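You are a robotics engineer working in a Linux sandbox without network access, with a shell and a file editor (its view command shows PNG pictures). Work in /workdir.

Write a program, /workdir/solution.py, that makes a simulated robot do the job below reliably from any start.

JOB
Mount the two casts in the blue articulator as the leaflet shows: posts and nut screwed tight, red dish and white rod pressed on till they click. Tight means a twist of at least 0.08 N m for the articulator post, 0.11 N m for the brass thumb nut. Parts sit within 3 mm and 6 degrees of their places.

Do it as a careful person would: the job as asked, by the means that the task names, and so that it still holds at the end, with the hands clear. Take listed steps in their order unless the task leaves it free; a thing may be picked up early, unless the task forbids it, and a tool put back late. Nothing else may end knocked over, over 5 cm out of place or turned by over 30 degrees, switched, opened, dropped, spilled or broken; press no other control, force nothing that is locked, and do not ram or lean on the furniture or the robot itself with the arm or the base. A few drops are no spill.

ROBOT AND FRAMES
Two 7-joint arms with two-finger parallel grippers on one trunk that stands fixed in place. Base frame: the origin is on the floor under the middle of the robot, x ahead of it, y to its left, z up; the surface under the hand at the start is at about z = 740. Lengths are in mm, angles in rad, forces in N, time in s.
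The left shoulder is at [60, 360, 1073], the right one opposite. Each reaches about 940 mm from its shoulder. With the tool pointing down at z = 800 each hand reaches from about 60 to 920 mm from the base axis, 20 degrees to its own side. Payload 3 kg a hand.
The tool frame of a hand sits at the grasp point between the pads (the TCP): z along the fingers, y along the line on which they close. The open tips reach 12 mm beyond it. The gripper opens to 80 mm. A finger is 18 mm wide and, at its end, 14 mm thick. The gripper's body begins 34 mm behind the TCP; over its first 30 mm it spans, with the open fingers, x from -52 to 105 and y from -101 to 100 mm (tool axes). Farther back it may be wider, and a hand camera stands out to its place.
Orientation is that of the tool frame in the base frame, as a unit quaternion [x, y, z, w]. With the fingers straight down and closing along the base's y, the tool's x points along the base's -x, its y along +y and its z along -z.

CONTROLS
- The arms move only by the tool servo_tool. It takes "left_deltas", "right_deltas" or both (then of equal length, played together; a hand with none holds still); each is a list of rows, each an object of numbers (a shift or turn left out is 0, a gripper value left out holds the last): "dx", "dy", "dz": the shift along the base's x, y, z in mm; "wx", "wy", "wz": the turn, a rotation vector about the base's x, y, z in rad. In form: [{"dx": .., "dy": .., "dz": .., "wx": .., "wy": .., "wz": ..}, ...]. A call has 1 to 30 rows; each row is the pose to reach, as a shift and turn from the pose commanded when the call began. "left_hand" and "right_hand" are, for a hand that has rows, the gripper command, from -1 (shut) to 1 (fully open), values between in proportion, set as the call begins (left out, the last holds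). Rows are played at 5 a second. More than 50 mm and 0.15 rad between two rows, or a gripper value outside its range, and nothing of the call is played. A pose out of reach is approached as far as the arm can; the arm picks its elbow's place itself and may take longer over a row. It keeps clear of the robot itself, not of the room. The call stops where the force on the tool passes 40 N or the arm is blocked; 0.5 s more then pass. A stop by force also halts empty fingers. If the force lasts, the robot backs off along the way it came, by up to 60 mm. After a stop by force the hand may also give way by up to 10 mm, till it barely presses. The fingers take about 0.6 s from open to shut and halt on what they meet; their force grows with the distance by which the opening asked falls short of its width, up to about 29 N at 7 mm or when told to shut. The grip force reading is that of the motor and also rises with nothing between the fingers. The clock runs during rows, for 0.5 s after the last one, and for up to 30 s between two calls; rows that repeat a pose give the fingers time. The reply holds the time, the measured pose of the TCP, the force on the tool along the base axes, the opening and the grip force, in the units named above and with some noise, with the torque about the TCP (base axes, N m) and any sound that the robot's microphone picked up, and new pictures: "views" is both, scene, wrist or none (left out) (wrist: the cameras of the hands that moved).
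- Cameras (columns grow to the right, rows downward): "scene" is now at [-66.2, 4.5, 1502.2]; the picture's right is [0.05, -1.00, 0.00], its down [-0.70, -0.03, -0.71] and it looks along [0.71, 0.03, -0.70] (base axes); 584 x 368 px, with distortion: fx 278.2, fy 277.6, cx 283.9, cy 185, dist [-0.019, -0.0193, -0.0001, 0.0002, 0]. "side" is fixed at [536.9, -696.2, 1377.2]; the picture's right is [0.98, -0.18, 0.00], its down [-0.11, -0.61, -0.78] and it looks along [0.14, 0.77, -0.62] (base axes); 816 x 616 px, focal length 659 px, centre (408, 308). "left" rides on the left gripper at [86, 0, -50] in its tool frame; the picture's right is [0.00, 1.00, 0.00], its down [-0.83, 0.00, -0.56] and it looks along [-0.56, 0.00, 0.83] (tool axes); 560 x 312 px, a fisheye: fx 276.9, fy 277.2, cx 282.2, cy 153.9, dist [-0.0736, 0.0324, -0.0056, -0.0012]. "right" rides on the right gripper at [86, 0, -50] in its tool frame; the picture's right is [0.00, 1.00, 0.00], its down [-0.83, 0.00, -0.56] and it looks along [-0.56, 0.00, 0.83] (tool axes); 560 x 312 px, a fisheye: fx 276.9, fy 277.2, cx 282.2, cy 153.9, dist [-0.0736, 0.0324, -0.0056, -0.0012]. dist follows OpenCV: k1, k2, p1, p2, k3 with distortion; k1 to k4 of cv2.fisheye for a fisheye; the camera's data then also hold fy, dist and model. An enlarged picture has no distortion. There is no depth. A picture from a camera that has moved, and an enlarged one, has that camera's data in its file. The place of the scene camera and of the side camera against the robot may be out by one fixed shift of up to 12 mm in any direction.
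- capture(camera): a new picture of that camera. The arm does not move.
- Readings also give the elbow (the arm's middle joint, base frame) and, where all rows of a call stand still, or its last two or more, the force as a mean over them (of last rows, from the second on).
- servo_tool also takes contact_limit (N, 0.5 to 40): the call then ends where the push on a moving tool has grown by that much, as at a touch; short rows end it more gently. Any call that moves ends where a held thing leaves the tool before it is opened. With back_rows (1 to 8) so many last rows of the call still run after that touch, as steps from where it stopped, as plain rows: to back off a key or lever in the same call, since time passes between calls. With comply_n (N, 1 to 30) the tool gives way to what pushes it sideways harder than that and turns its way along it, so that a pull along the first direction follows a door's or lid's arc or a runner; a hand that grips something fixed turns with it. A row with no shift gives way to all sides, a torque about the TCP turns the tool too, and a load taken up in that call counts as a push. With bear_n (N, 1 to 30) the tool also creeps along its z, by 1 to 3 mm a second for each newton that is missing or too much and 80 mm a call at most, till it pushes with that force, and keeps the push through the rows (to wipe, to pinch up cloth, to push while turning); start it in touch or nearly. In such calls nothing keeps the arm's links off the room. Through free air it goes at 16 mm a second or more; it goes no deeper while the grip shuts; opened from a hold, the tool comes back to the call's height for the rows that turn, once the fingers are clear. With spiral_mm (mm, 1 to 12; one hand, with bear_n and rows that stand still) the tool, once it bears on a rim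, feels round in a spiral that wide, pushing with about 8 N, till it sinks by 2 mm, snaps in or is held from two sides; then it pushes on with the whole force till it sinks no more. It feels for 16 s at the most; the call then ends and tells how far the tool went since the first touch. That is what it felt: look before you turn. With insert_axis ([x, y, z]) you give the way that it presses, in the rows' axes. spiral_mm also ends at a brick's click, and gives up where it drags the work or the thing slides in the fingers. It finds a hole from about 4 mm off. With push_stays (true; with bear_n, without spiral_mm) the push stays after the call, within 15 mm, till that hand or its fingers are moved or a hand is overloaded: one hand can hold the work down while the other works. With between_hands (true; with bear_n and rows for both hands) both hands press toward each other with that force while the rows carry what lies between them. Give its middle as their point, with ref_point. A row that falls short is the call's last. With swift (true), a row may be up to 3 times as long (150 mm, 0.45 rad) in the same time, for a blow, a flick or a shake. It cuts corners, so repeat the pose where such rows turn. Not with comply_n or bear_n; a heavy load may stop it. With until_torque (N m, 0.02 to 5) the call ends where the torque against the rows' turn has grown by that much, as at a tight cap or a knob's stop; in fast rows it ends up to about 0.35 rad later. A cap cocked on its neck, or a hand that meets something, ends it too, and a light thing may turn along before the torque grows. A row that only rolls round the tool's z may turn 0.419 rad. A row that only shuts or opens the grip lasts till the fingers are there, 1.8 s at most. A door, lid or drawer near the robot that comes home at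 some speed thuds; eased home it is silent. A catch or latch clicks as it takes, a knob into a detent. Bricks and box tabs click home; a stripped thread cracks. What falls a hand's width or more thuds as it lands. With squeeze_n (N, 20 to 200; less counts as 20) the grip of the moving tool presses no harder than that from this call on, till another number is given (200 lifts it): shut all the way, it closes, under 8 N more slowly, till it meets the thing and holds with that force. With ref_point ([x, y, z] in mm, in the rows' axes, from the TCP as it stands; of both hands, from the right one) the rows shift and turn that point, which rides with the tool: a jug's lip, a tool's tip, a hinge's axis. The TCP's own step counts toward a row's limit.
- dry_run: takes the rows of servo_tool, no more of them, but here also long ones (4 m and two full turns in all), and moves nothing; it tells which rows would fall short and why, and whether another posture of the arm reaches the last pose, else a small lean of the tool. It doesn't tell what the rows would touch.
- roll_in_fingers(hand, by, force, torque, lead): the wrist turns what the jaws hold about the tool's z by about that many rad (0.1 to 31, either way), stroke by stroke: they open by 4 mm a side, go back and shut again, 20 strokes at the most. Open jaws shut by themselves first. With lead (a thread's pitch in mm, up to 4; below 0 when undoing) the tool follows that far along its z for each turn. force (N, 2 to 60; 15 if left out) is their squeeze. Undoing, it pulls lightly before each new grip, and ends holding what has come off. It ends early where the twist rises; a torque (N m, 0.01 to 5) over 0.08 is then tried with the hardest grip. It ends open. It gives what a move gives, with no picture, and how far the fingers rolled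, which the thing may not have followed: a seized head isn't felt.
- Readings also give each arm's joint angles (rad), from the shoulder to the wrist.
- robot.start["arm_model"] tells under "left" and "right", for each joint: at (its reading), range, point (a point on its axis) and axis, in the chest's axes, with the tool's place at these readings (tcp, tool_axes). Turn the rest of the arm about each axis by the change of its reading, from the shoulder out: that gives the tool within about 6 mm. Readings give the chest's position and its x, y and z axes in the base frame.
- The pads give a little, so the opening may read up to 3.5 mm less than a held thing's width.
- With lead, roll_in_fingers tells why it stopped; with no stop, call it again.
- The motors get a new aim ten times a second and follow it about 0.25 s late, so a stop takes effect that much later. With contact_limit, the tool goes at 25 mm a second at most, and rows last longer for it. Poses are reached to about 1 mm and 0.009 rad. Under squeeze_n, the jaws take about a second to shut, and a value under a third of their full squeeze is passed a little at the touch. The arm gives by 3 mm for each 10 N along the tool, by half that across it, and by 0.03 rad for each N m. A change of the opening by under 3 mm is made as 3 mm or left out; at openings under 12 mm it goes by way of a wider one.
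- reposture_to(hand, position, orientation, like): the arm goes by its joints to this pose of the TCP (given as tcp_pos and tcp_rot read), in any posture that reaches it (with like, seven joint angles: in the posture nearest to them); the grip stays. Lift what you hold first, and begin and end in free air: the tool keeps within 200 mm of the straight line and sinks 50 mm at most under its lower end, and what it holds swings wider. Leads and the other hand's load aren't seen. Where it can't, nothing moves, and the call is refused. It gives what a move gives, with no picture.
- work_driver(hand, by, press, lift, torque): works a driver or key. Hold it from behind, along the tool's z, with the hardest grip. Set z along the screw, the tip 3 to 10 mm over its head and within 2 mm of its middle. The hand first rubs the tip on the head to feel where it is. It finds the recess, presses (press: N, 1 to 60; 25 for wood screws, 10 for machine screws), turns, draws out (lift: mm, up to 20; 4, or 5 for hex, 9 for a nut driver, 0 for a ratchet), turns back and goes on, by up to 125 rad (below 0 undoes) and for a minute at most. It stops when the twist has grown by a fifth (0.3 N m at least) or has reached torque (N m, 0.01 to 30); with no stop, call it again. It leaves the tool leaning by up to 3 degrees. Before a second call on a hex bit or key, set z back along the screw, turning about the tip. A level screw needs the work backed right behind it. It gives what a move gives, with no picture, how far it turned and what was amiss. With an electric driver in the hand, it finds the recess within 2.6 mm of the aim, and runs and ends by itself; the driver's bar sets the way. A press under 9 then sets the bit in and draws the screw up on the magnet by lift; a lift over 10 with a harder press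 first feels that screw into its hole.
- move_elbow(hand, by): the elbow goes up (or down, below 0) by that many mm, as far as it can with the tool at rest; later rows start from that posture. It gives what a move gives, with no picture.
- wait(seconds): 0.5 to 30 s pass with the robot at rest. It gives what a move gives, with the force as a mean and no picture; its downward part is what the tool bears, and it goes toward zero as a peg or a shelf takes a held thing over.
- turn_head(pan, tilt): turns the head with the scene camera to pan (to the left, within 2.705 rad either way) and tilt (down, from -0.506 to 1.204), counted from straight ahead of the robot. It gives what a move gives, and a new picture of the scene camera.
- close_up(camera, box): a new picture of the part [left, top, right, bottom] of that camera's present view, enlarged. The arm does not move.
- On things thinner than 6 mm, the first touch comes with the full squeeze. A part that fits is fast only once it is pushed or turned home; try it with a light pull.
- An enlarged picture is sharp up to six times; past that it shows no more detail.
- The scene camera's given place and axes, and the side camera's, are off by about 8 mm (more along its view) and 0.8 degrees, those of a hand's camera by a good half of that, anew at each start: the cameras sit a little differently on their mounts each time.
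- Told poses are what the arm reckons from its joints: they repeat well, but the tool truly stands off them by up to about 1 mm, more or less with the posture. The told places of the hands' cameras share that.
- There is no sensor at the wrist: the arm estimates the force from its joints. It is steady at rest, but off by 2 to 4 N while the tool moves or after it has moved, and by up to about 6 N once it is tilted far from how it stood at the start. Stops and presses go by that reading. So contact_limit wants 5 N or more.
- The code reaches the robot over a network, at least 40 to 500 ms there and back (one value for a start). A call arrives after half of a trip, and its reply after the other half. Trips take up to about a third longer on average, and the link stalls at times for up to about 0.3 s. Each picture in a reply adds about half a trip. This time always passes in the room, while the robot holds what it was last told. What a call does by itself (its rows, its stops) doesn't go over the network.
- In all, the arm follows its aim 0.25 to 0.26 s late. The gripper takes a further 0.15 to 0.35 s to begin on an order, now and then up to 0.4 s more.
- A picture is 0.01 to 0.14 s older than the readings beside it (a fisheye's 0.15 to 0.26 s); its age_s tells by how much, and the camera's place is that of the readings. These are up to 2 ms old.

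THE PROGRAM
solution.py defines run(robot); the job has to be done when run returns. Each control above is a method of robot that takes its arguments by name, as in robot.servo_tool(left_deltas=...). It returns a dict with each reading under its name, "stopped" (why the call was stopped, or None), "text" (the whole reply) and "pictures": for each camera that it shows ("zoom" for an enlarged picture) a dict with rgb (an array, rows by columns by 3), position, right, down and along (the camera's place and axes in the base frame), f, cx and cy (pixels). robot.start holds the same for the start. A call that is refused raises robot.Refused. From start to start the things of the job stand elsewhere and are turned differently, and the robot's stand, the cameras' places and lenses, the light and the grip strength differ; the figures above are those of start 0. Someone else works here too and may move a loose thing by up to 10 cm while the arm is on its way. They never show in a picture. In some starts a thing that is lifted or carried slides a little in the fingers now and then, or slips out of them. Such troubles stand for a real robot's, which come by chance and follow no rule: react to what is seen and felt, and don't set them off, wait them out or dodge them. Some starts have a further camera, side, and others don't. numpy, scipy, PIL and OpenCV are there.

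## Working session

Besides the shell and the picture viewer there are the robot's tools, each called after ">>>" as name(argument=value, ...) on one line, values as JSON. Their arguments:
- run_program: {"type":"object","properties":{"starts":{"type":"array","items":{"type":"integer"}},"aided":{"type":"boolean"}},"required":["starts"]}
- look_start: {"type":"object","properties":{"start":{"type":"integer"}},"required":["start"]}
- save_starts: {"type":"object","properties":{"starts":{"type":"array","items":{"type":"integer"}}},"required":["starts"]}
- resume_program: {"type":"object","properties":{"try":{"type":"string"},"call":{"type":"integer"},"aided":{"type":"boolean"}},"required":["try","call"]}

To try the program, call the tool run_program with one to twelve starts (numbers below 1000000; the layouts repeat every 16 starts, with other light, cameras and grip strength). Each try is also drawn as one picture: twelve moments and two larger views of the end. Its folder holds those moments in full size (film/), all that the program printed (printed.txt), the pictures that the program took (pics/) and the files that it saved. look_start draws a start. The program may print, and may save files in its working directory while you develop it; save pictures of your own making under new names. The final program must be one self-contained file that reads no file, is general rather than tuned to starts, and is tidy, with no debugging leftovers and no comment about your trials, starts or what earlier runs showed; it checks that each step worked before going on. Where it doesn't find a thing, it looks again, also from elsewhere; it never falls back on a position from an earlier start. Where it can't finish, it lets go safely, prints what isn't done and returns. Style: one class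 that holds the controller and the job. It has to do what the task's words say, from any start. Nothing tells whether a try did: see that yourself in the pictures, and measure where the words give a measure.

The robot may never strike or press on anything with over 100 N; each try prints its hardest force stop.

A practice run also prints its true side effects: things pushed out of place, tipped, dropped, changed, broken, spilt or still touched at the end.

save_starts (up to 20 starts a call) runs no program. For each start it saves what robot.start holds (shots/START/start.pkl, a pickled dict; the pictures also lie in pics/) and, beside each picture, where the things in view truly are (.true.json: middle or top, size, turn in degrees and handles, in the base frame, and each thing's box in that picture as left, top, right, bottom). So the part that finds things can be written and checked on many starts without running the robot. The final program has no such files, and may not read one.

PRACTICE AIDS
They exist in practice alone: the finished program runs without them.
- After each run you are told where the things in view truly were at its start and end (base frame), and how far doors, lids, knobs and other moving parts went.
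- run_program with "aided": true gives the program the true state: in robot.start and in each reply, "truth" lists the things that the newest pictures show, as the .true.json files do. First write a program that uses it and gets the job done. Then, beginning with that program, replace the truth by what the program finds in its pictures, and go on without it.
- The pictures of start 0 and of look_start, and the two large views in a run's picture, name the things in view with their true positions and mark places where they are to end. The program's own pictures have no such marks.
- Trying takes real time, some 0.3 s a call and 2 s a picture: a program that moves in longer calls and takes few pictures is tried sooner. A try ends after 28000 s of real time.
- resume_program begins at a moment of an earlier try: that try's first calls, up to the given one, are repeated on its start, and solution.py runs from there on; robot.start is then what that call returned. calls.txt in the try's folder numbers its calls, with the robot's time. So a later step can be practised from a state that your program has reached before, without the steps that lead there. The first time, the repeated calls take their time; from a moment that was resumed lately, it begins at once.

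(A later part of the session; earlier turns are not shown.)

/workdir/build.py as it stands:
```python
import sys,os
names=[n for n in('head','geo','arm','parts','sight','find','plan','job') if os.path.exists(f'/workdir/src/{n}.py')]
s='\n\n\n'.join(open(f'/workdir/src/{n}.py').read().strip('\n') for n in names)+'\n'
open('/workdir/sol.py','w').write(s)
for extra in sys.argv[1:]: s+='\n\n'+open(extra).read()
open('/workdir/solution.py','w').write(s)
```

```bash
cd /workdir; for s in 108 109 110 111 112 113 114 115; do L=runs/041_start$s/log.txt; echo "== $s snaps $(grep -c 'snap' $L) tight $(grep -c 'rose to the torque' $L) | $(grep PRINT $L | cut -c14-70 | tr '\n' ';')"; grep -A2 " glance" $L | grep " g " | awk '{printf "%s ",$3}'; grep "take guide pin\|SIGHT\|GLANCE\|thread_pin\|CHECK guide" $L | cut -c8-150; done
```

```text
== 108 snaps 2 tight 6 | upper cast: the upper cast slipped out of the fingers;upper cast: a part had to be moved first;The casts are mounted.;
0.53 0.70 #452 take guide pin right cost1.2 (728.5 -152.8 878.2|y7 t0.1) -> (625.6 17.8 898.7|y18 t0.0) open32 aside0
     SIGHT tip moved [ 0.  -1.6  0.4] (627.0 17.1 910.6|y77.5 l0.5)
     fit thread_pin bow 1 0.68/0.62 (699.3 21.9 850.8|y2.5 l0.5) d [-0.2  0.7  0.2]
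     CHECK guide pin (-0.6 0.9 0.3|y0.0 l0.8) nominal (0.2 0.8 0.3|y0.1 l0.8)
== 109 snaps 2 tight 6 | black plate: the black plate isn't where it was;white rod: a part had to be moved first;The casts are mounted.;
0.49 0.71 #409 take guide pin right cost1.1 (728.4 -155.4 878.7|y90 t1.1) -> (611.6 22.2 898.8|y90 t0.0) open32 aside0
     SIGHT tip moved [-0.  -0.4  0.1] (611.8 21.8 909.7|y-0.1 l0.3)
     fit thread_pin bow 1 0.62/0.55 (686.0 22.0 850.4|y0.0 l0.6) d [ 0.1 -0.2 -0.2]
     CHECK guide pin (-0.8 -0.1 0.7|y0.0 l0.5) nominal (-1.7 -0.1 0.7|y0.5 l0.5)
== 110 snaps 2 tight 6 | The casts are mounted.;
0.58 0.73 #372 take guide pin right cost1.0 (728.4 -153.4 878.6|y94 t0.2) -> (565.5 31.9 898.7|y88 t0.0) open32 aside0
     SIGHT tip moved [-0.1 -1.2  0.6] (565.4 32.5 910.1|y-2.4 l0.3)
     fit thread_pin bow 1 0.61/0.54 (639.7 28.5 850.3|y-2.3 l0.5) d [ 0.2 -0.4  0.4]
     CHECK guide pin (-0.3 -0.1 0.6|y-0.0 l0.3) nominal (0.6 0.1 0.6|y-0.6 l0.3)
== 111 snaps 2 tight 6 | white rod: a part had to be moved first;The casts are mounted.;
0.59 0.68 #423 take guide pin right cost1.1 (727.9 -102.9 878.7|y62 t0.3) -> (582.0 78.6 898.7|y91 t0.0) open32 aside0
     SIGHT tip moved [-0.  -0.7  0.3] (581.9 78.4 909.6|y31.0 l0.2)
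     fit thread_pin bow 1 0.67/0.57 (656.2 80.2 850.5|y1.1 l0.6) d [ 0.  -0.1  0.2]
     CHECK guide pin (-0.2 -1.0 0.6|y0.0 l0.8) nominal (-0.2 -0.4 0.6|y-0.3 l0.8)
== 112 snaps 2 tight 6 | bite record: the bite record isn't where it was;The casts are mounted.;
0.55 0.72 #390 take guide pin right cost1.1 (749.6 -153.0 878.4|y99 t1.5) -> (584.6 32.0 898.7|y90 t0.0) open32 aside0
     SIGHT tip moved [-0.  -1.3  0.5] (584.9 31.9 910.2|y0.5 l0.3)
     fit thread_pin bow 1 0.73/0.62 (658.3 33.2 850.7|y0.4 l0.4) d [-0.1  0.7  0. ]
     CHECK guide pin (0.1 -0.2 0.2|y0.0 l0.1) nominal (1.2 0.5 0.2|y-0.2 l0.1)
== 113 snaps 2 tight 6 | red dish: the dish isn't where it was;The casts are mounted.;
0.57 0.60 #359 take guide pin right cost2.4 (778.3 -53.0 878.8|y16 t10.2) -> (613.2 128.8 898.8|y16 t10.0) open32 aside0
     SIGHT tip moved [ 0.  -0.7  0.3] (613.8 128.7 910.0|y76.0 l0.3)
     fit thread_pin bow 1 0.68/0.57 (687.3 130.5 850.5|y1.0 l0.5) d [0.1 0.1 0.1]
     CHECK guide pin (0.1 0.1 0.3|y-0.0 l0.5) nominal (0.7 -0.2 0.3|y0.8 l0.5)
== 114 snaps 2 tight 6 | upper cast: the upper cast isn't where it was;The casts are mounted.;
0.56 0.64 #401 take guide pin right cost0.9 (727.7 -203.3 878.6|y90 t0.1) -> (604.8 -21.0 897.9|y91 t0.0) open32 aside0
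     SIGHT tip moved [ 0.  -0.5  0. ] (605.8 -21.6 909.1|y1.1 l0.3)
     fit thread_pin bow 1 0.71/0.63 (678.4 -19.1 850.7|y1.2 l0.5) d [-0.1  0.   1.3]
     CHECK guide pin (-0.2 -0.5 0.4|y0.0 l0.1) nominal (0.2 -1.3 0.4|y0.4 l0.1)
== 115 snaps 2 tight 6 | white rod: a part had to be moved first;The casts are mounted.;
0.54 0.58 #402 take guide pin right cost2.0 (777.8 -102.9 878.5|y90 t0.2) -> (613.7 82.3 898.2|y86 t0.0) open32 aside0
     SIGHT tip moved [-0.  -0.7  0.2] (613.8 83.4 910.1|y-3.9 l0.2)
     fit thread_pin bow 1 0.68/0.60 (688.0 77.7 850.1|y-3.7 l0.5) d [0.2 0.2 0. ]
     CHECK guide pin (-0.3 -0.6 0.6|y0.0 l0.6) nominal (-0.4 -0.8 0.6|y0.4 l0.6)
```

```bash
cd /workdir && python build.py && md5sum solution.py solution_v8.py && wc -l solution.py && diff -rq src src_v8
```

```text
ab30f9efe0b237ba781944c4fb558c0d  solution.py
ab30f9efe0b237ba781944c4fb558c0d  solution_v8.py
2459 solution.py
```

>>> run_program(starts=[116,117,118,119,120,121,122,123])

```text
start 116: the program ran to its end; ended at 1239 s after 395 calls; force stops 0; side effects: none; picture: runs/042_start116/film.png
truly, at the start (base frame, mm): blue articulator frame middle [737.0, -74.0, 755.0], turned -88.0 degrees; black mounting plate middle [652.0, 73.0, 754.0], turned -90.0 degrees; yellow lower cast middle [652.0, 160.0, 769.0], turned -90.0 degrees; purple bite record middle [642.0, 262.0, 753.0], turned -2.0 degrees; green upper cast middle [748.0, 243.0, 769.0], turned 89.0 degrees; orange mounting plate middle [750.0, 157.0, 765.0], turned -90.0 degrees; blue articulator bow middle [715.0, -377.0, 765.0], turned -92.0 degrees; guide pin middle [730.0, -254.0, 819.0], turned -90.0 degrees; articulator post middle [702.0, -204.0, 800.0], turned -90.0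 degrees; articulator post middle [764.0, -204.0, 800.0], turned -90.0 degrees; red guide dish middle [813.0, 270.0, 746.0], turned 66.0 degrees; brass thumb nut middle [612.0, -229.0, 755.0], turned 156.0 degrees; white rest rod middle [664.0, -246.0, 755.0], turned -55.0 degrees; grey cast board middle [700.0, 165.0, 744.0], turned -90.0 degrees; address label middle [659.0, -530.0, 815.0], turned -90.0 degrees; wooden parts board middle [702.0, -304.0, 765.0], turned -90.0 degrees
truly, at the end (base frame, mm): blue articulator frame middle [627.0, -78.0, 755.0], turned -88.0 degrees; black mounting plate middle [633.0, -78.0, 764.0], turned -88.0 degrees; yellow lower cast middle [631.0, -78.0, 787.0], turned -89.0 degrees; purple bite record middle [623.0, -78.0, 810.0], turned -90.0 degrees; green upper cast middle [631.0, -78.0, 833.0], turned -90.0 degrees; orange mounting plate middle [633.0, -79.0, 867.0], turned -90.0 degrees; blue articulator bow middle [627.0, -79.0, 868.0], turned -88.0 degrees; guide pin middle [559.0, -81.0, 839.0], turned -63.0 degrees; articulator post middle [695.0, -21.0, 811.0], turned -86.0 degrees; articulator post middle [699.0, -131.0, 811.0], turned -112.0 degrees; red guide dish middle [559.0, -80.0, 764.0], turned 65.0 degrees; brass thumb nut middle [633.0, -79.0, 880.0], turned 134.0 degrees; white rest rod middle [681.0, -77.0, 895.0], turned 113.0 degrees; address label middle [659.0, -530.0, 815.0], turned -90.0 degrees; label feeder middle [691.0, -530.0, 777.0], turned -90.0 degrees; folded teal t-shirt middle [691.0, 434.0, 792.0], turned -89.0 degrees
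The casts are mounted.

start 117: the program ran to its end; ended at 1271 s after 427 calls; force stops 0; side effects: none; picture: runs/042_start117/film.png
truly, at the start (base frame, mm): blue articulator frame middle [750.0, -20.0, 755.0], turned -90.0 degrees; black mounting plate middle [652.0, 123.0, 754.0], turned -90.0 degrees; yellow lower cast middle [652.0, 210.0, 769.0], turned -90.0 degrees; purple bite record middle [649.0, 303.0, 753.0], turned -90.0 degrees; green upper cast middle [792.0, 267.0, 767.0], turned 180.0 degrees; orange mounting plate middle [750.0, 207.0, 765.0], turned -90.0 degrees; blue articulator bow middle [701.0, -310.0, 765.0], turned -90.0 degrees; guide pin middle [728.0, -203.0, 819.0], turned -90.0 degrees; articulator post middle [700.0, -155.0, 800.0], turned -90.0 degrees; articulator post middle [762.0, -155.0, 800.0], turned -90.0 degrees; red guide dish middle [750.0, 123.0, 754.0], turned -90.0 degrees; brass thumb nut middle [595.0, -185.0, 749.0], turned -73.0 degrees; white rest rod middle [682.0, -207.0, 755.0], turned 154.0 degrees; grey cast board middle [700.0, 215.0, 744.0], turned -90.0 degrees; folded teal t-shirt middle [694.0, 482.0, 792.0], turned -90.0 degrees; folded teal t-shirt middle [695.0, 483.0, 771.0], turned -89.0 degrees
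truly, at the end (base frame, mm): blue articulator frame middle [669.0, -21.0, 755.0], turned -90.0 degrees; black mounting plate middle [675.0, -20.0, 764.0], turned -90.0 degrees; yellow lower cast middle [672.0, -20.0, 787.0], turned -91.0 degrees; purple bite record middle [665.0, -20.0, 810.0], turned -92.0 degrees; green upper cast middle [673.0, -19.0, 833.0], turned -92.0 degrees; orange mounting plate middle [675.0, -20.0, 867.0], turned -92.0 degrees; blue articulator bow middle [670.0, -20.0, 868.0], turned -90.0 degrees; guide pin middle [601.0, -20.0, 839.0], turned -20.0 degrees; articulator post middle [739.0, 34.0, 810.0], turned -60.0 degrees; articulator post middle [739.0, -76.0, 811.0], turned -118.0 degrees; red guide dish middle [601.0, -21.0, 764.0], turned -90.0 degrees; brass thumb nut middle [675.0, -20.0, 880.0], turned -96.0 degrees; white rest rod middle [723.0, -19.0, 895.0], turned 82.0 degrees; address label middle [659.0, -480.0, 815.0], turned -90.0 degrees; folded teal t-shirt middle [694.0, 482.0, 792.0], turned -90.0 degrees; label feeder middle [691.0, -480.0, 777.0], turned -90.0 degrees
white rod: a part had to be moved first
The casts are mounted.

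start 118: the program ran to its end; ended at 1247 s after 371 calls; force stops 0; side effects: none; picture: runs/042_start118/film.png
truly, at the start (base frame, mm): blue articulator frame middle [750.0, 80.0, 755.0], turned -90.0 degrees; black mounting plate middle [652.0, 223.0, 754.0], turned -90.0 degrees; yellow lower cast middle [652.0, 310.0, 769.0], turned -90.0 degrees; purple bite record middle [649.0, 403.0, 753.0], turned -90.0 degrees; green upper cast middle [752.0, 403.0, 769.0], turned -90.0 degrees; orange mounting plate middle [750.0, 307.0, 765.0], turned -90.0 degrees; blue articulator bow middle [692.0, -198.0, 765.0], turned -94.0 degrees; guide pin middle [726.0, -93.0, 819.0], turned -94.0 degrees; articulator post middle [701.0, -43.0, 800.0], turned -94.0 degrees; articulator post middle [763.0, -47.0, 800.0], turned -94.0 degrees; red guide dish middle [815.0, 371.0, 746.0], turned -104.0 degrees; brass thumb nut middle [616.0, -60.0, 755.0], turned -117.0 degrees; white rest rod middle [684.0, -88.0, 755.0], turned -139.0 degrees; wooden parts board middle [695.0, -143.0, 765.0], turned -94.0 degrees; address label middle [659.0, -380.0, 815.0], turned -90.0 degrees; label feeder middle [691.0, -380.0, 777.0], turned -90.0 degrees
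truly, at the end (base frame, mm): blue articulator frame middle [702.0, 80.0, 755.0], turned -90.0 degrees; black mounting plate middle [708.0, 81.0, 764.0], turned -90.0 degrees; yellow lower cast middle [705.0, 81.0, 787.0], turned -90.0 degrees; purple bite record middle [697.0, 81.0, 810.0], turned -91.0 degrees; green upper cast middle [705.0, 81.0, 833.0], turned -91.0 degrees; orange mounting plate middle [706.0, 80.0, 867.0], turned -92.0 degrees; blue articulator bow middle [702.0, 80.0, 868.0], turned -90.0 degrees; guide pin middle [633.0, 80.0, 839.0], turned -127.0 degrees; articulator post middle [771.0, 136.0, 810.0], turned -93.0 degrees; articulator post middle [772.0, 26.0, 811.0], turned -92.0 degrees; red guide dish middle [634.0, 80.0, 764.0], turned -103.0 degrees; brass thumb nut middle [706.0, 80.0, 880.0], turned -137.0 degrees; white rest rod middle [755.0, 80.0, 895.0], turned 109.0 degrees; folded teal t-shirt middle [694.0, 582.0, 792.0], turned -90.0 degrees; address label middle [659.0, -380.0, 815.0], turned -90.0 degrees; folded teal t-shirt middle [695.0, 583.0, 771.0], turned -89.0 degrees
The casts are mounted.

start 119: the program ran to its end; ended at 1283 s after 404 calls; force stops 0; side effects: none; picture: runs/042_start119/film.png
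truly, at the start (base frame, mm): blue articulator frame middle [785.0, -31.0, 755.0], turned -91.0 degrees; black mounting plate middle [669.0, 122.0, 754.0], turned 20.0 degrees; yellow lower cast middle [702.0, 210.0, 769.0], turned -90.0 degrees; purple bite record middle [699.0, 303.0, 753.0], turned -90.0 degrees; green upper cast middle [802.0, 303.0, 769.0], turned -90.0 degrees; orange mounting plate middle [800.0, 207.0, 765.0], turned -90.0 degrees; blue articulator bow middle [750.0, -310.0, 765.0], turned -90.0 degrees; guide pin middle [778.0, -203.0, 819.0], turned -90.0 degrees; articulator post middle [750.0, -155.0, 800.0], turned -90.0 degrees; articulator post middle [812.0, -155.0, 800.0], turned -90.0 degrees; red guide dish middle [800.0, 123.0, 754.0], turned -90.0 degrees; brass thumb nut middle [666.0, -150.0, 755.0], turned 127.0 degrees; white rest rod middle [733.0, -209.0, 755.0], turned -78.0 degrees; grey cast board middle [750.0, 215.0, 744.0], turned -90.0 degrees; folded teal t-shirt middle [744.0, 482.0, 792.0], turned -90.0 degrees; folded teal t-shirt middle [745.0, 483.0, 771.0], turned -89.0 degrees
truly, at the end (base frame, mm): blue articulator frame middle [677.0, -30.0, 755.0], turned -91.0 degrees; black mounting plate middle [683.0, -31.0, 764.0], turned 89.0 degrees; yellow lower cast middle [680.0, -30.0, 787.0], turned -92.0 degrees; purple bite record middle [672.0, -29.0, 810.0], turned -92.0 degrees; green upper cast middle [680.0, -30.0, 833.0], turned -94.0 degrees; orange mounting plate middle [682.0, -31.0, 867.0], turned -93.0 degrees; blue articulator bow middle [678.0, -31.0, 868.0], turned -91.0 degrees; guide pin middle [609.0, -29.0, 839.0], turned -1.0 degrees; articulator post middle [748.0, 23.0, 810.0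], turned -61.0 degrees; articulator post middle [746.0, -87.0, 810.0], turned -121.0 degrees; red guide dish middle [609.0, -29.0, 764.0], turned -61.0 degrees; brass thumb nut middle [682.0, -31.0, 880.0], turned 41.0 degrees; white rest rod middle [731.0, -32.0, 895.0], turned -130.0 degrees; address label middle [709.0, -480.0, 815.0], turned -90.0 degrees; folded teal t-shirt middle [744.0, 482.0, 792.0], turned -90.0 degrees; label feeder middle [741.0, -480.0, 777.0], turned -90.0 degrees
The casts are mounted.

start 120: the program ran to its end; ended at 1100 s after 372 calls; force stops 0; side effects: none; picture: runs/042_start120/film.png
truly, at the start (base frame, mm): blue articulator frame middle [733.0, 70.0, 755.0], turned -88.0 degrees; black mounting plate middle [652.0, 223.0, 754.0], turned -90.0 degrees; yellow lower cast middle [652.0, 310.0, 769.0], turned -90.0 degrees; purple bite record middle [649.0, 403.0, 753.0], turned -90.0 degrees; green upper cast middle [815.0, 407.0, 764.0], turned -90.0 degrees; orange mounting plate middle [750.0, 307.0, 765.0], turned -90.0 degrees; blue articulator bow middle [701.0, -210.0, 765.0], turned -90.0 degrees; guide pin middle [728.0, -103.0, 819.0], turned -90.0 degrees; articulator post middle [700.0, -55.0, 800.0], turned -90.0 degrees; articulator post middle [762.0, -55.0, 800.0], turned -90.0 degrees; red guide dish middle [750.0, 223.0, 754.0], turned -90.0 degrees; brass thumb nut middle [597.0, -38.0, 751.0], turned 82.0 degrees; white rest rod middle [681.0, -99.0, 755.0], turned -136.0 degrees; address label middle [659.0, -380.0, 815.0], turned -90.0 degrees; wooden parts board middle [700.0, -155.0, 765.0], turned -90.0 degrees; label feeder middle [691.0, -380.0, 777.0], turned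 -90.0 degrees
truly, at the end (base frame, mm): blue articulator frame middle [695.0, 69.0, 755.0], turned -87.0 degrees; black mounting plate middle [701.0, 70.0, 764.0], turned -87.0 degrees; yellow lower cast middle [698.0, 70.0, 787.0], turned -88.0 degrees; purple bite record middle [690.0, 70.0, 810.0], turned -90.0 degrees; green upper cast middle [698.0, 69.0, 833.0], turned -89.0 degrees; orange mounting plate middle [701.0, 69.0, 867.0], turned -89.0 degrees; blue articulator bow middle [695.0, 69.0, 868.0], turned -87.0 degrees; guide pin middle [627.0, 66.0, 839.0], turned -138.0 degrees; articulator post middle [762.0, 127.0, 811.0], turned -85.0 degrees; articulator post middle [767.0, 17.0, 811.0], turned -84.0 degrees; red guide dish middle [627.0, 66.0, 764.0], turned -88.0 degrees; brass thumb nut middle [701.0, 69.0, 880.0], turned 49.0 degrees; white rest rod middle [749.0, 71.0, 895.0], turned 113.0 degrees; folded teal t-shirt middle [694.0, 582.0, 792.0], turned -90.0 degrees; address label middle [659.0, -380.0, 815.0], turned -90.0 degrees; folded teal t-shirt middle [695.0, 583.0, 771.0], turned -89.0 degrees
The casts are mounted.

start 121: the program ran to its end; ended at 1143 s after 383 calls; force stops 0; side effects: none; picture: runs/042_start121/film.png
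truly, at the start (base frame, mm): blue articulator frame middle [750.0, 30.0, 755.0], turned -90.0 degrees; black mounting plate middle [609.0, 171.0, 754.0], turned -16.0 degrees; yellow lower cast middle [652.0, 260.0, 769.0], turned -90.0 degrees; purple bite record middle [649.0, 353.0, 753.0], turned -90.0 degrees; green upper cast middle [761.0, 339.0, 769.0], turned -22.0 degrees; orange mounting plate middle [750.0, 257.0, 765.0], turned -90.0 degrees; blue articulator bow middle [700.0, -260.0, 765.0], turned -90.0 degrees; guide pin middle [728.0, -153.0, 819.0], turned -90.0 degrees; articulator post middle [700.0, -105.0, 800.0], turned -90.0 degrees; articulator post middle [762.0, -105.0, 800.0], turned -90.0 degrees; red guide dish middle [750.0, 173.0, 754.0], turned -90.0 degrees; brass thumb nut middle [619.0, -81.0, 755.0], turned 58.0 degrees; white rest rod middle [642.0, -150.0, 755.0], turned -80.0 degrees; address label middle [659.0, -430.0, 815.0], turned -90.0 degrees; label feeder middle [691.0, -430.0, 777.0], turned -90.0 degrees; wooden parts board middle [700.0, -205.0, 765.0], turned -90.0 degrees
truly, at the end (base frame, mm): blue articulator frame middle [651.0, 31.0, 755.0], turned -89.0 degrees; black mounting plate middle [657.0, 31.0, 764.0], turned -89.0 degrees; yellow lower cast middle [654.0, 32.0, 787.0], turned -90.0 degrees; purple bite record middle [646.0, 32.0, 810.0], turned -90.0 degrees; green upper cast middle [654.0, 31.0, 833.0], turned -91.0 degrees; orange mounting plate middle [656.0, 31.0, 867.0], turned -92.0 degrees; blue articulator bow middle [651.0, 31.0, 868.0], turned -90.0 degrees; guide pin middle [583.0, 30.0, 839.0], turned -92.0 degrees; articulator post middle [720.0, 88.0, 810.0], turned -89.0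 degrees; articulator post middle [722.0, -22.0, 810.0], turned -88.0 degrees; red guide dish middle [583.0, 30.0, 764.0], turned -89.0 degrees; brass thumb nut middle [656.0, 31.0, 880.0], turned -27.0 degrees; white rest rod middle [705.0, 31.0, 895.0], turned 82.0 degrees; address label middle [659.0, -430.0, 815.0], turned -90.0 degrees; folded teal t-shirt middle [694.0, 532.0, 792.0], turned -90.0 degrees; folded teal t-shirt middle [695.0, 533.0, 771.0], turned -89.0 degrees
The casts are mounted.

start 122: the program ran to its end; ended at 1214 s after 386 calls; force stops 0; side effects: none; picture: runs/042_start122/film.png
truly, at the start (base frame, mm): blue articulator frame middle [750.0, 80.0, 755.0], turned -90.0 degrees; black mounting plate middle [652.0, 223.0, 754.0], turned -90.0 degrees; yellow lower cast middle [652.0, 310.0, 769.0], turned -90.0 degrees; purple bite record middle [649.0, 403.0, 753.0], turned -90.0 degrees; green upper cast middle [736.0, 399.0, 769.0], turned 67.0 degrees; orange mounting plate middle [750.0, 307.0, 765.0], turned -90.0 degrees; blue articulator bow middle [693.0, -212.0, 760.0], turned 177.0 degrees; guide pin middle [728.0, -104.0, 819.0], turned -90.0 degrees; articulator post middle [700.0, -55.0, 800.0], turned -90.0 degrees; articulator post middle [762.0, -55.0, 800.0], turned -90.0 degrees; red guide dish middle [750.0, 223.0, 754.0], turned -90.0 degrees; brass thumb nut middle [625.0, -30.0, 755.0], turned 140.0 degrees; white rest rod middle [632.0, -94.0, 755.0], turned -62.0 degrees; address label middle [659.0, -380.0, 815.0], turned -90.0 degrees; label feeder middle [691.0, -380.0, 777.0], turned -90.0 degrees; wooden parts board middle [700.0, -155.0, 765.0], turned -90.0 degrees
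truly, at the end (base frame, mm): blue articulator frame middle [663.0, 81.0, 755.0], turned -90.0 degrees; black mounting plate middle [669.0, 81.0, 764.0], turned -90.0 degrees; yellow lower cast middle [666.0, 82.0, 787.0], turned -90.0 degrees; purple bite record middle [658.0, 82.0, 810.0], turned -91.0 degrees; green upper cast middle [666.0, 82.0, 833.0], turned -92.0 degrees; orange mounting plate middle [668.0, 81.0, 867.0], turned -91.0 degrees; blue articulator bow middle [664.0, 81.0, 868.0], turned -89.0 degrees; guide pin middle [595.0, 80.0, 839.0], turned -135.0 degrees; articulator post middle [733.0, 136.0, 810.0], turned -89.0 degrees; articulator post middle [733.0, 26.0, 811.0], turned -82.0 degrees; red guide dish middle [595.0, 81.0, 764.0], turned -90.0 degrees; brass thumb nut middle [668.0, 81.0, 880.0], turned 56.0 degrees; white rest rod middle [717.0, 81.0, 895.0], turned 82.0 degrees; folded teal t-shirt middle [694.0, 582.0, 792.0], turned -90.0 degrees; address label middle [659.0, -380.0, 815.0], turned -90.0 degrees; folded teal t-shirt middle [695.0, 583.0, 771.0], turned -89.0 degrees
The casts are mounted.

start 123: the program ran to its end; ended at 1132 s after 374 calls; force stops 0; side effects: none; picture: runs/042_start123/film.png
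truly, at the start (base frame, mm): blue articulator frame middle [750.0, 130.0, 755.0], turned -90.0 degrees; black mounting plate middle [675.0, 270.0, 754.0], turned -92.0 degrees; yellow lower cast middle [678.0, 357.0, 769.0], turned -92.0 degrees; purple bite record middle [663.0, 453.0, 753.0], turned 99.0 degrees; green upper cast middle [782.0, 446.0, 769.0], turned -92.0 degrees; orange mounting plate middle [776.0, 350.0, 765.0], turned -92.0 degrees; blue articulator bow middle [700.0, -160.0, 765.0], turned -90.0 degrees; guide pin middle [728.0, -53.0, 819.0], turned -90.0 degrees; articulator post middle [700.0, -5.0, 800.0], turned -90.0 degrees; articulator post middle [762.0, -5.0, 800.0], turned -90.0 degrees; red guide dish middle [773.0, 266.0, 754.0], turned -92.0 degrees; brass thumb nut middle [650.0, 4.0, 755.0], turned 103.0 degrees; white rest rod middle [645.0, -70.0, 770.0], turned -90.0 degrees; address label middle [659.0, -330.0, 815.0], turned -90.0 degrees; wooden parts board middle [700.0, -105.0, 765.0], turned -90.0 degrees; label feeder middle [691.0, -330.0, 777.0], turned -90.0 degrees
truly, at the end (base frame, mm): blue articulator frame middle [693.0, 131.0, 755.0], turned -91.0 degrees; black mounting plate middle [698.0, 131.0, 764.0], turned -91.0 degrees; yellow lower cast middle [695.0, 131.0, 787.0], turned -91.0 degrees; purple bite record middle [687.0, 131.0, 810.0], turned -92.0 degrees; green upper cast middle [696.0, 131.0, 833.0], turned -93.0 degrees; orange mounting plate middle [699.0, 131.0, 867.0], turned -93.0 degrees; blue articulator bow middle [694.0, 131.0, 868.0], turned -91.0 degrees; guide pin middle [625.0, 132.0, 839.0], turned -47.0 degrees; articulator post middle [764.0, 185.0, 810.0], turned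 -30.0 degrees; articulator post middle [762.0, 75.0, 811.0], turned -89.0 degrees; red guide dish middle [625.0, 132.0, 764.0], turned -94.0 degrees; brass thumb nut middle [699.0, 131.0, 880.0], turned 132.0 degrees; white rest rod middle [747.0, 130.0, 895.0], turned -92.0 degrees; folded teal t-shirt middle [694.0, 632.0, 792.0], turned -90.0 degrees; folded teal t-shirt middle [695.0, 633.0, 771.0], turned -89.0 degrees; address label middle [659.0, -330.0, 815.0], turned -90.0 degrees
The casts are mounted.
```

```bash
cd /workdir; for s in 116 117 118 119 120 121 122 123; do d=runs/042_start$s; echo "== $s: $(ls $d | tr '\n' ' ')"; cat $d/printed.txt | tail -3; done; head -c 1500 runs/042_start116/calls.txt
```

```text
== 116: calls.txt film film.png pics printed.txt solution.py 
The casts are mounted.
== 117: calls.txt film film.png pics printed.txt solution.py 
white rod: a part had to be moved first
The casts are mounted.
== 118: calls.txt film film.png pics printed.txt solution.py 
The casts are mounted.
== 119: calls.txt film film.png pics printed.txt solution.py 
The casts are mounted.
== 120: calls.txt film film.png pics printed.txt solution.py 
The casts are mounted.
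== 121: calls.txt film film.png pics printed.txt solution.py 
The casts are mounted.
== 122: calls.txt film film.png pics printed.txt solution.py 
The casts are mounted.
== 123: calls.txt film film.png pics printed.txt solution.py 
The casts are mounted.
1 0.1 s capture
2 0.5 s capture
3 2.5 s reposture_to
4 4.7 s reposture_to
5 5.9 s turn_head
6 6.2 s close_up
7 8.8 s servo_tool
8 9.0 s close_up
9 10.6 s servo_tool
10 10.8 s close_up
11 13.0 s servo_tool
12 13.2 s close_up
13 15.1 s servo_tool
14 15.3 s close_up
15 17.1 s servo_tool
16 17.3 s close_up
17 19.0 s servo_tool
18 19.4 s close_up
19 22.9 s servo_tool
20 23.1 s close_up
21 26.8 s servo_tool
22 27.1 s close_up
23 29.9 s servo_tool
24 30.2 s close_up
25 33.6 s servo_tool
26 33.8 s close_up
27 36.6 s servo_tool
28 36.9 s close_up
29 38.5 s servo_tool
30 38.7 s close_up
31 44.9 s servo_tool
32 46.5 s servo_tool
33 46.7 s close_up
34 48.5 s servo_tool
35 48.7 s close_up
36 50.6 s servo_tool
37 50.8 s close_up
38 52.6 s servo_tool
39 52.9 s close_up
40 56.4 s servo_tool
41 56.6 s close_up
42 60.3 s servo_tool
43 60.5 s close_up
44 63.4 s servo_tool
45 63.6 s close_up
46 67.0 s servo_tool
47 67.4 s close_up
48 90.4 s servo_tool
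49 90.6 s close_up
50 90.9 s close_up
51 94.8 s servo_tool
52 95.0 s close_up
53 97.7 s servo_tool
54 101.8 s servo_tool
55 102.9 s servo_tool
56 104.2 s servo_tool
57 109.7 s servo_tool
58 111.1 s servo_tool
59 113.0 s servo_tool
60 114.8 s servo_tool
61 115.1 s close_up
62 120.3 s servo_tool
63 120.5 s close_up
64 123.2 s servo_tool
65 123.5 s close_up
66 123.8 s close_up
67 131.0 s servo_tool
68 132.7 s servo_tool
69 132.9 s close_up
70 135.2 s servo_tool
71 139.3 s servo_tool
72 140.4 s servo_tool
73 142.3 s servo_tool
74 145.9 s servo_tool
75 
```

View /workdir/runs/042_start119/film.png

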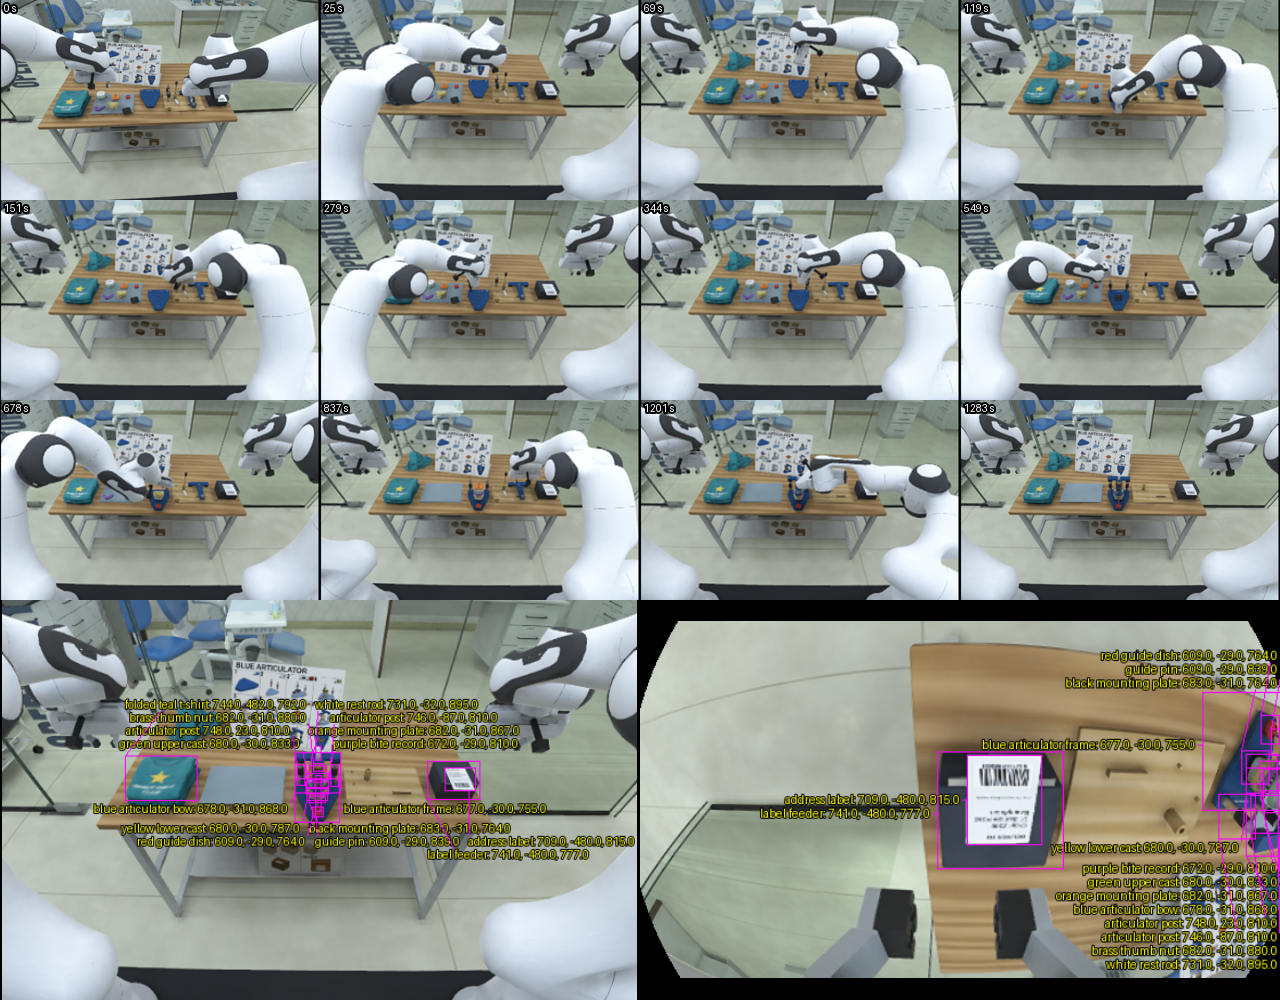

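```bash
cd /workdir && grep -n -i "black" solution.py | head -40; ls
```

```text
105:    "black": (0.03, -0.04, 0.075, 0.1, -0.7, 0, 85),
348:    return [(np.array(rings), "black")]
422:            + [(prism(oblong(27.5, 28, 0, 64.2, y), 0, 12), "black") for y in (-55, 55)]
428:    return [(lathe([(10, 0), (10, 40)]), "steel"), (lathe([(10.8, 40), (10.8, 70)]), "black"),
435:    "black plate": [(prism(oblong(52, 52, 10), 0, 8), "black"), (key(8, 13), "black"),
450:    "guide pin": [(lathe([(0.8, 0), (4, 7), (4, 123)]), "steel"), (lathe([(8, 123), (8, 140), (7, 141)]), "black")],
466:PERIOD = {**dict.fromkeys(MODELS, 360), "black plate": 180, "orange plate": 180, "cast board": 180,
527:    "black plate": plate_grips(5),
552:    leaflet_step("black plate", "black plate", "frame", (6, 0, 18), 7.5),
554:    leaflet_step("lower cast", "lower cast", "black plate", (0, 0, 8), 5),
1179:    if part.kind in ("bow", "dish", "nut", "black plate") and lean(part.pose) < 8:
1556:SURVEY_ORDER = ("bow", "orange plate", "bite record", "dish", "lower cast", "upper cast", "black plate", "nut",
E11.pkl
E6.pkl
Es.pkl
Es2.pkl
build.py
cal.pkl
cal100.pkl
cal106.pkl
cl62.pkl
col.pkl
data.py
dev.py
dev1.py
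devlib.py
drops.txt
e.py
e1.py
e10.py
e11.py
e12.py
e13.py
e14.py
e15.py
e2.py
e20.py
e21.py
e22.py
e23.py
e24.py
e25.py
e26.py
e27.py
e28.py
e29.py
e3.py
e30.py
e4.py
e5.py
e6.py
e7.py
e8.py
e9.py
ex77.py
exp.py
explib.py
found.pkl
geo.py
lg.sh
m.png
measure.py
mk100.py
mk95.py
mont.py
o1.txt
o2.txt
one.py
pics
plain.py
pm.py
probe.py
r1.txt
r2.txt
rec.py
recA.txt
recB.txt
resume.txt
runs
seg.sh
shots
showshots.py
sm.sh
sol.py
sol_old.py
solution.py
solution_v6.py
solution_v7.py
solution_v8.py
src
src_v1
src_v2
src_v3
src_v4
src_v5
src_v6
src_v7
src_v7b
src_v8
st.py
st100.pkl
start0
stock17.pkl
stock20.pkl
stock22.pkl
stock28.pkl
sub.py
t1.py
t10.py
t11.py
t12.py
t13.py
t14.py
t15.py
t16.py
t17.py
t18.py
t19.py
t2.py
t20.py
t21.py
t22.py
t23.py
t24.py
t25.py
t26.py
t27.py
t28.py
t29.py
t3.py
t30.py
t31.py
t32.py
t33.py
t34.py
t35.py
t36.py
t37.py
t38.py
t39.py
t4.py
t40.py
t41.py
t42.py
t43.py
t44.py
t45.py
t46.py
t47.py
t47_.py
t48.py
t49.py
t5.py
t6.py
t60.py
t61.py
t62.py
t63.py
t64.py
t65.py
t66.py
t67.py
t7.py
t70.py
t71.py
t72.py
t73.py
t74.py
t75.py
t76.py
t8.py
t9.py
t_lay.py
top.py
v106.pkl
vw.py
w95.pkl
worlds.pkl
```

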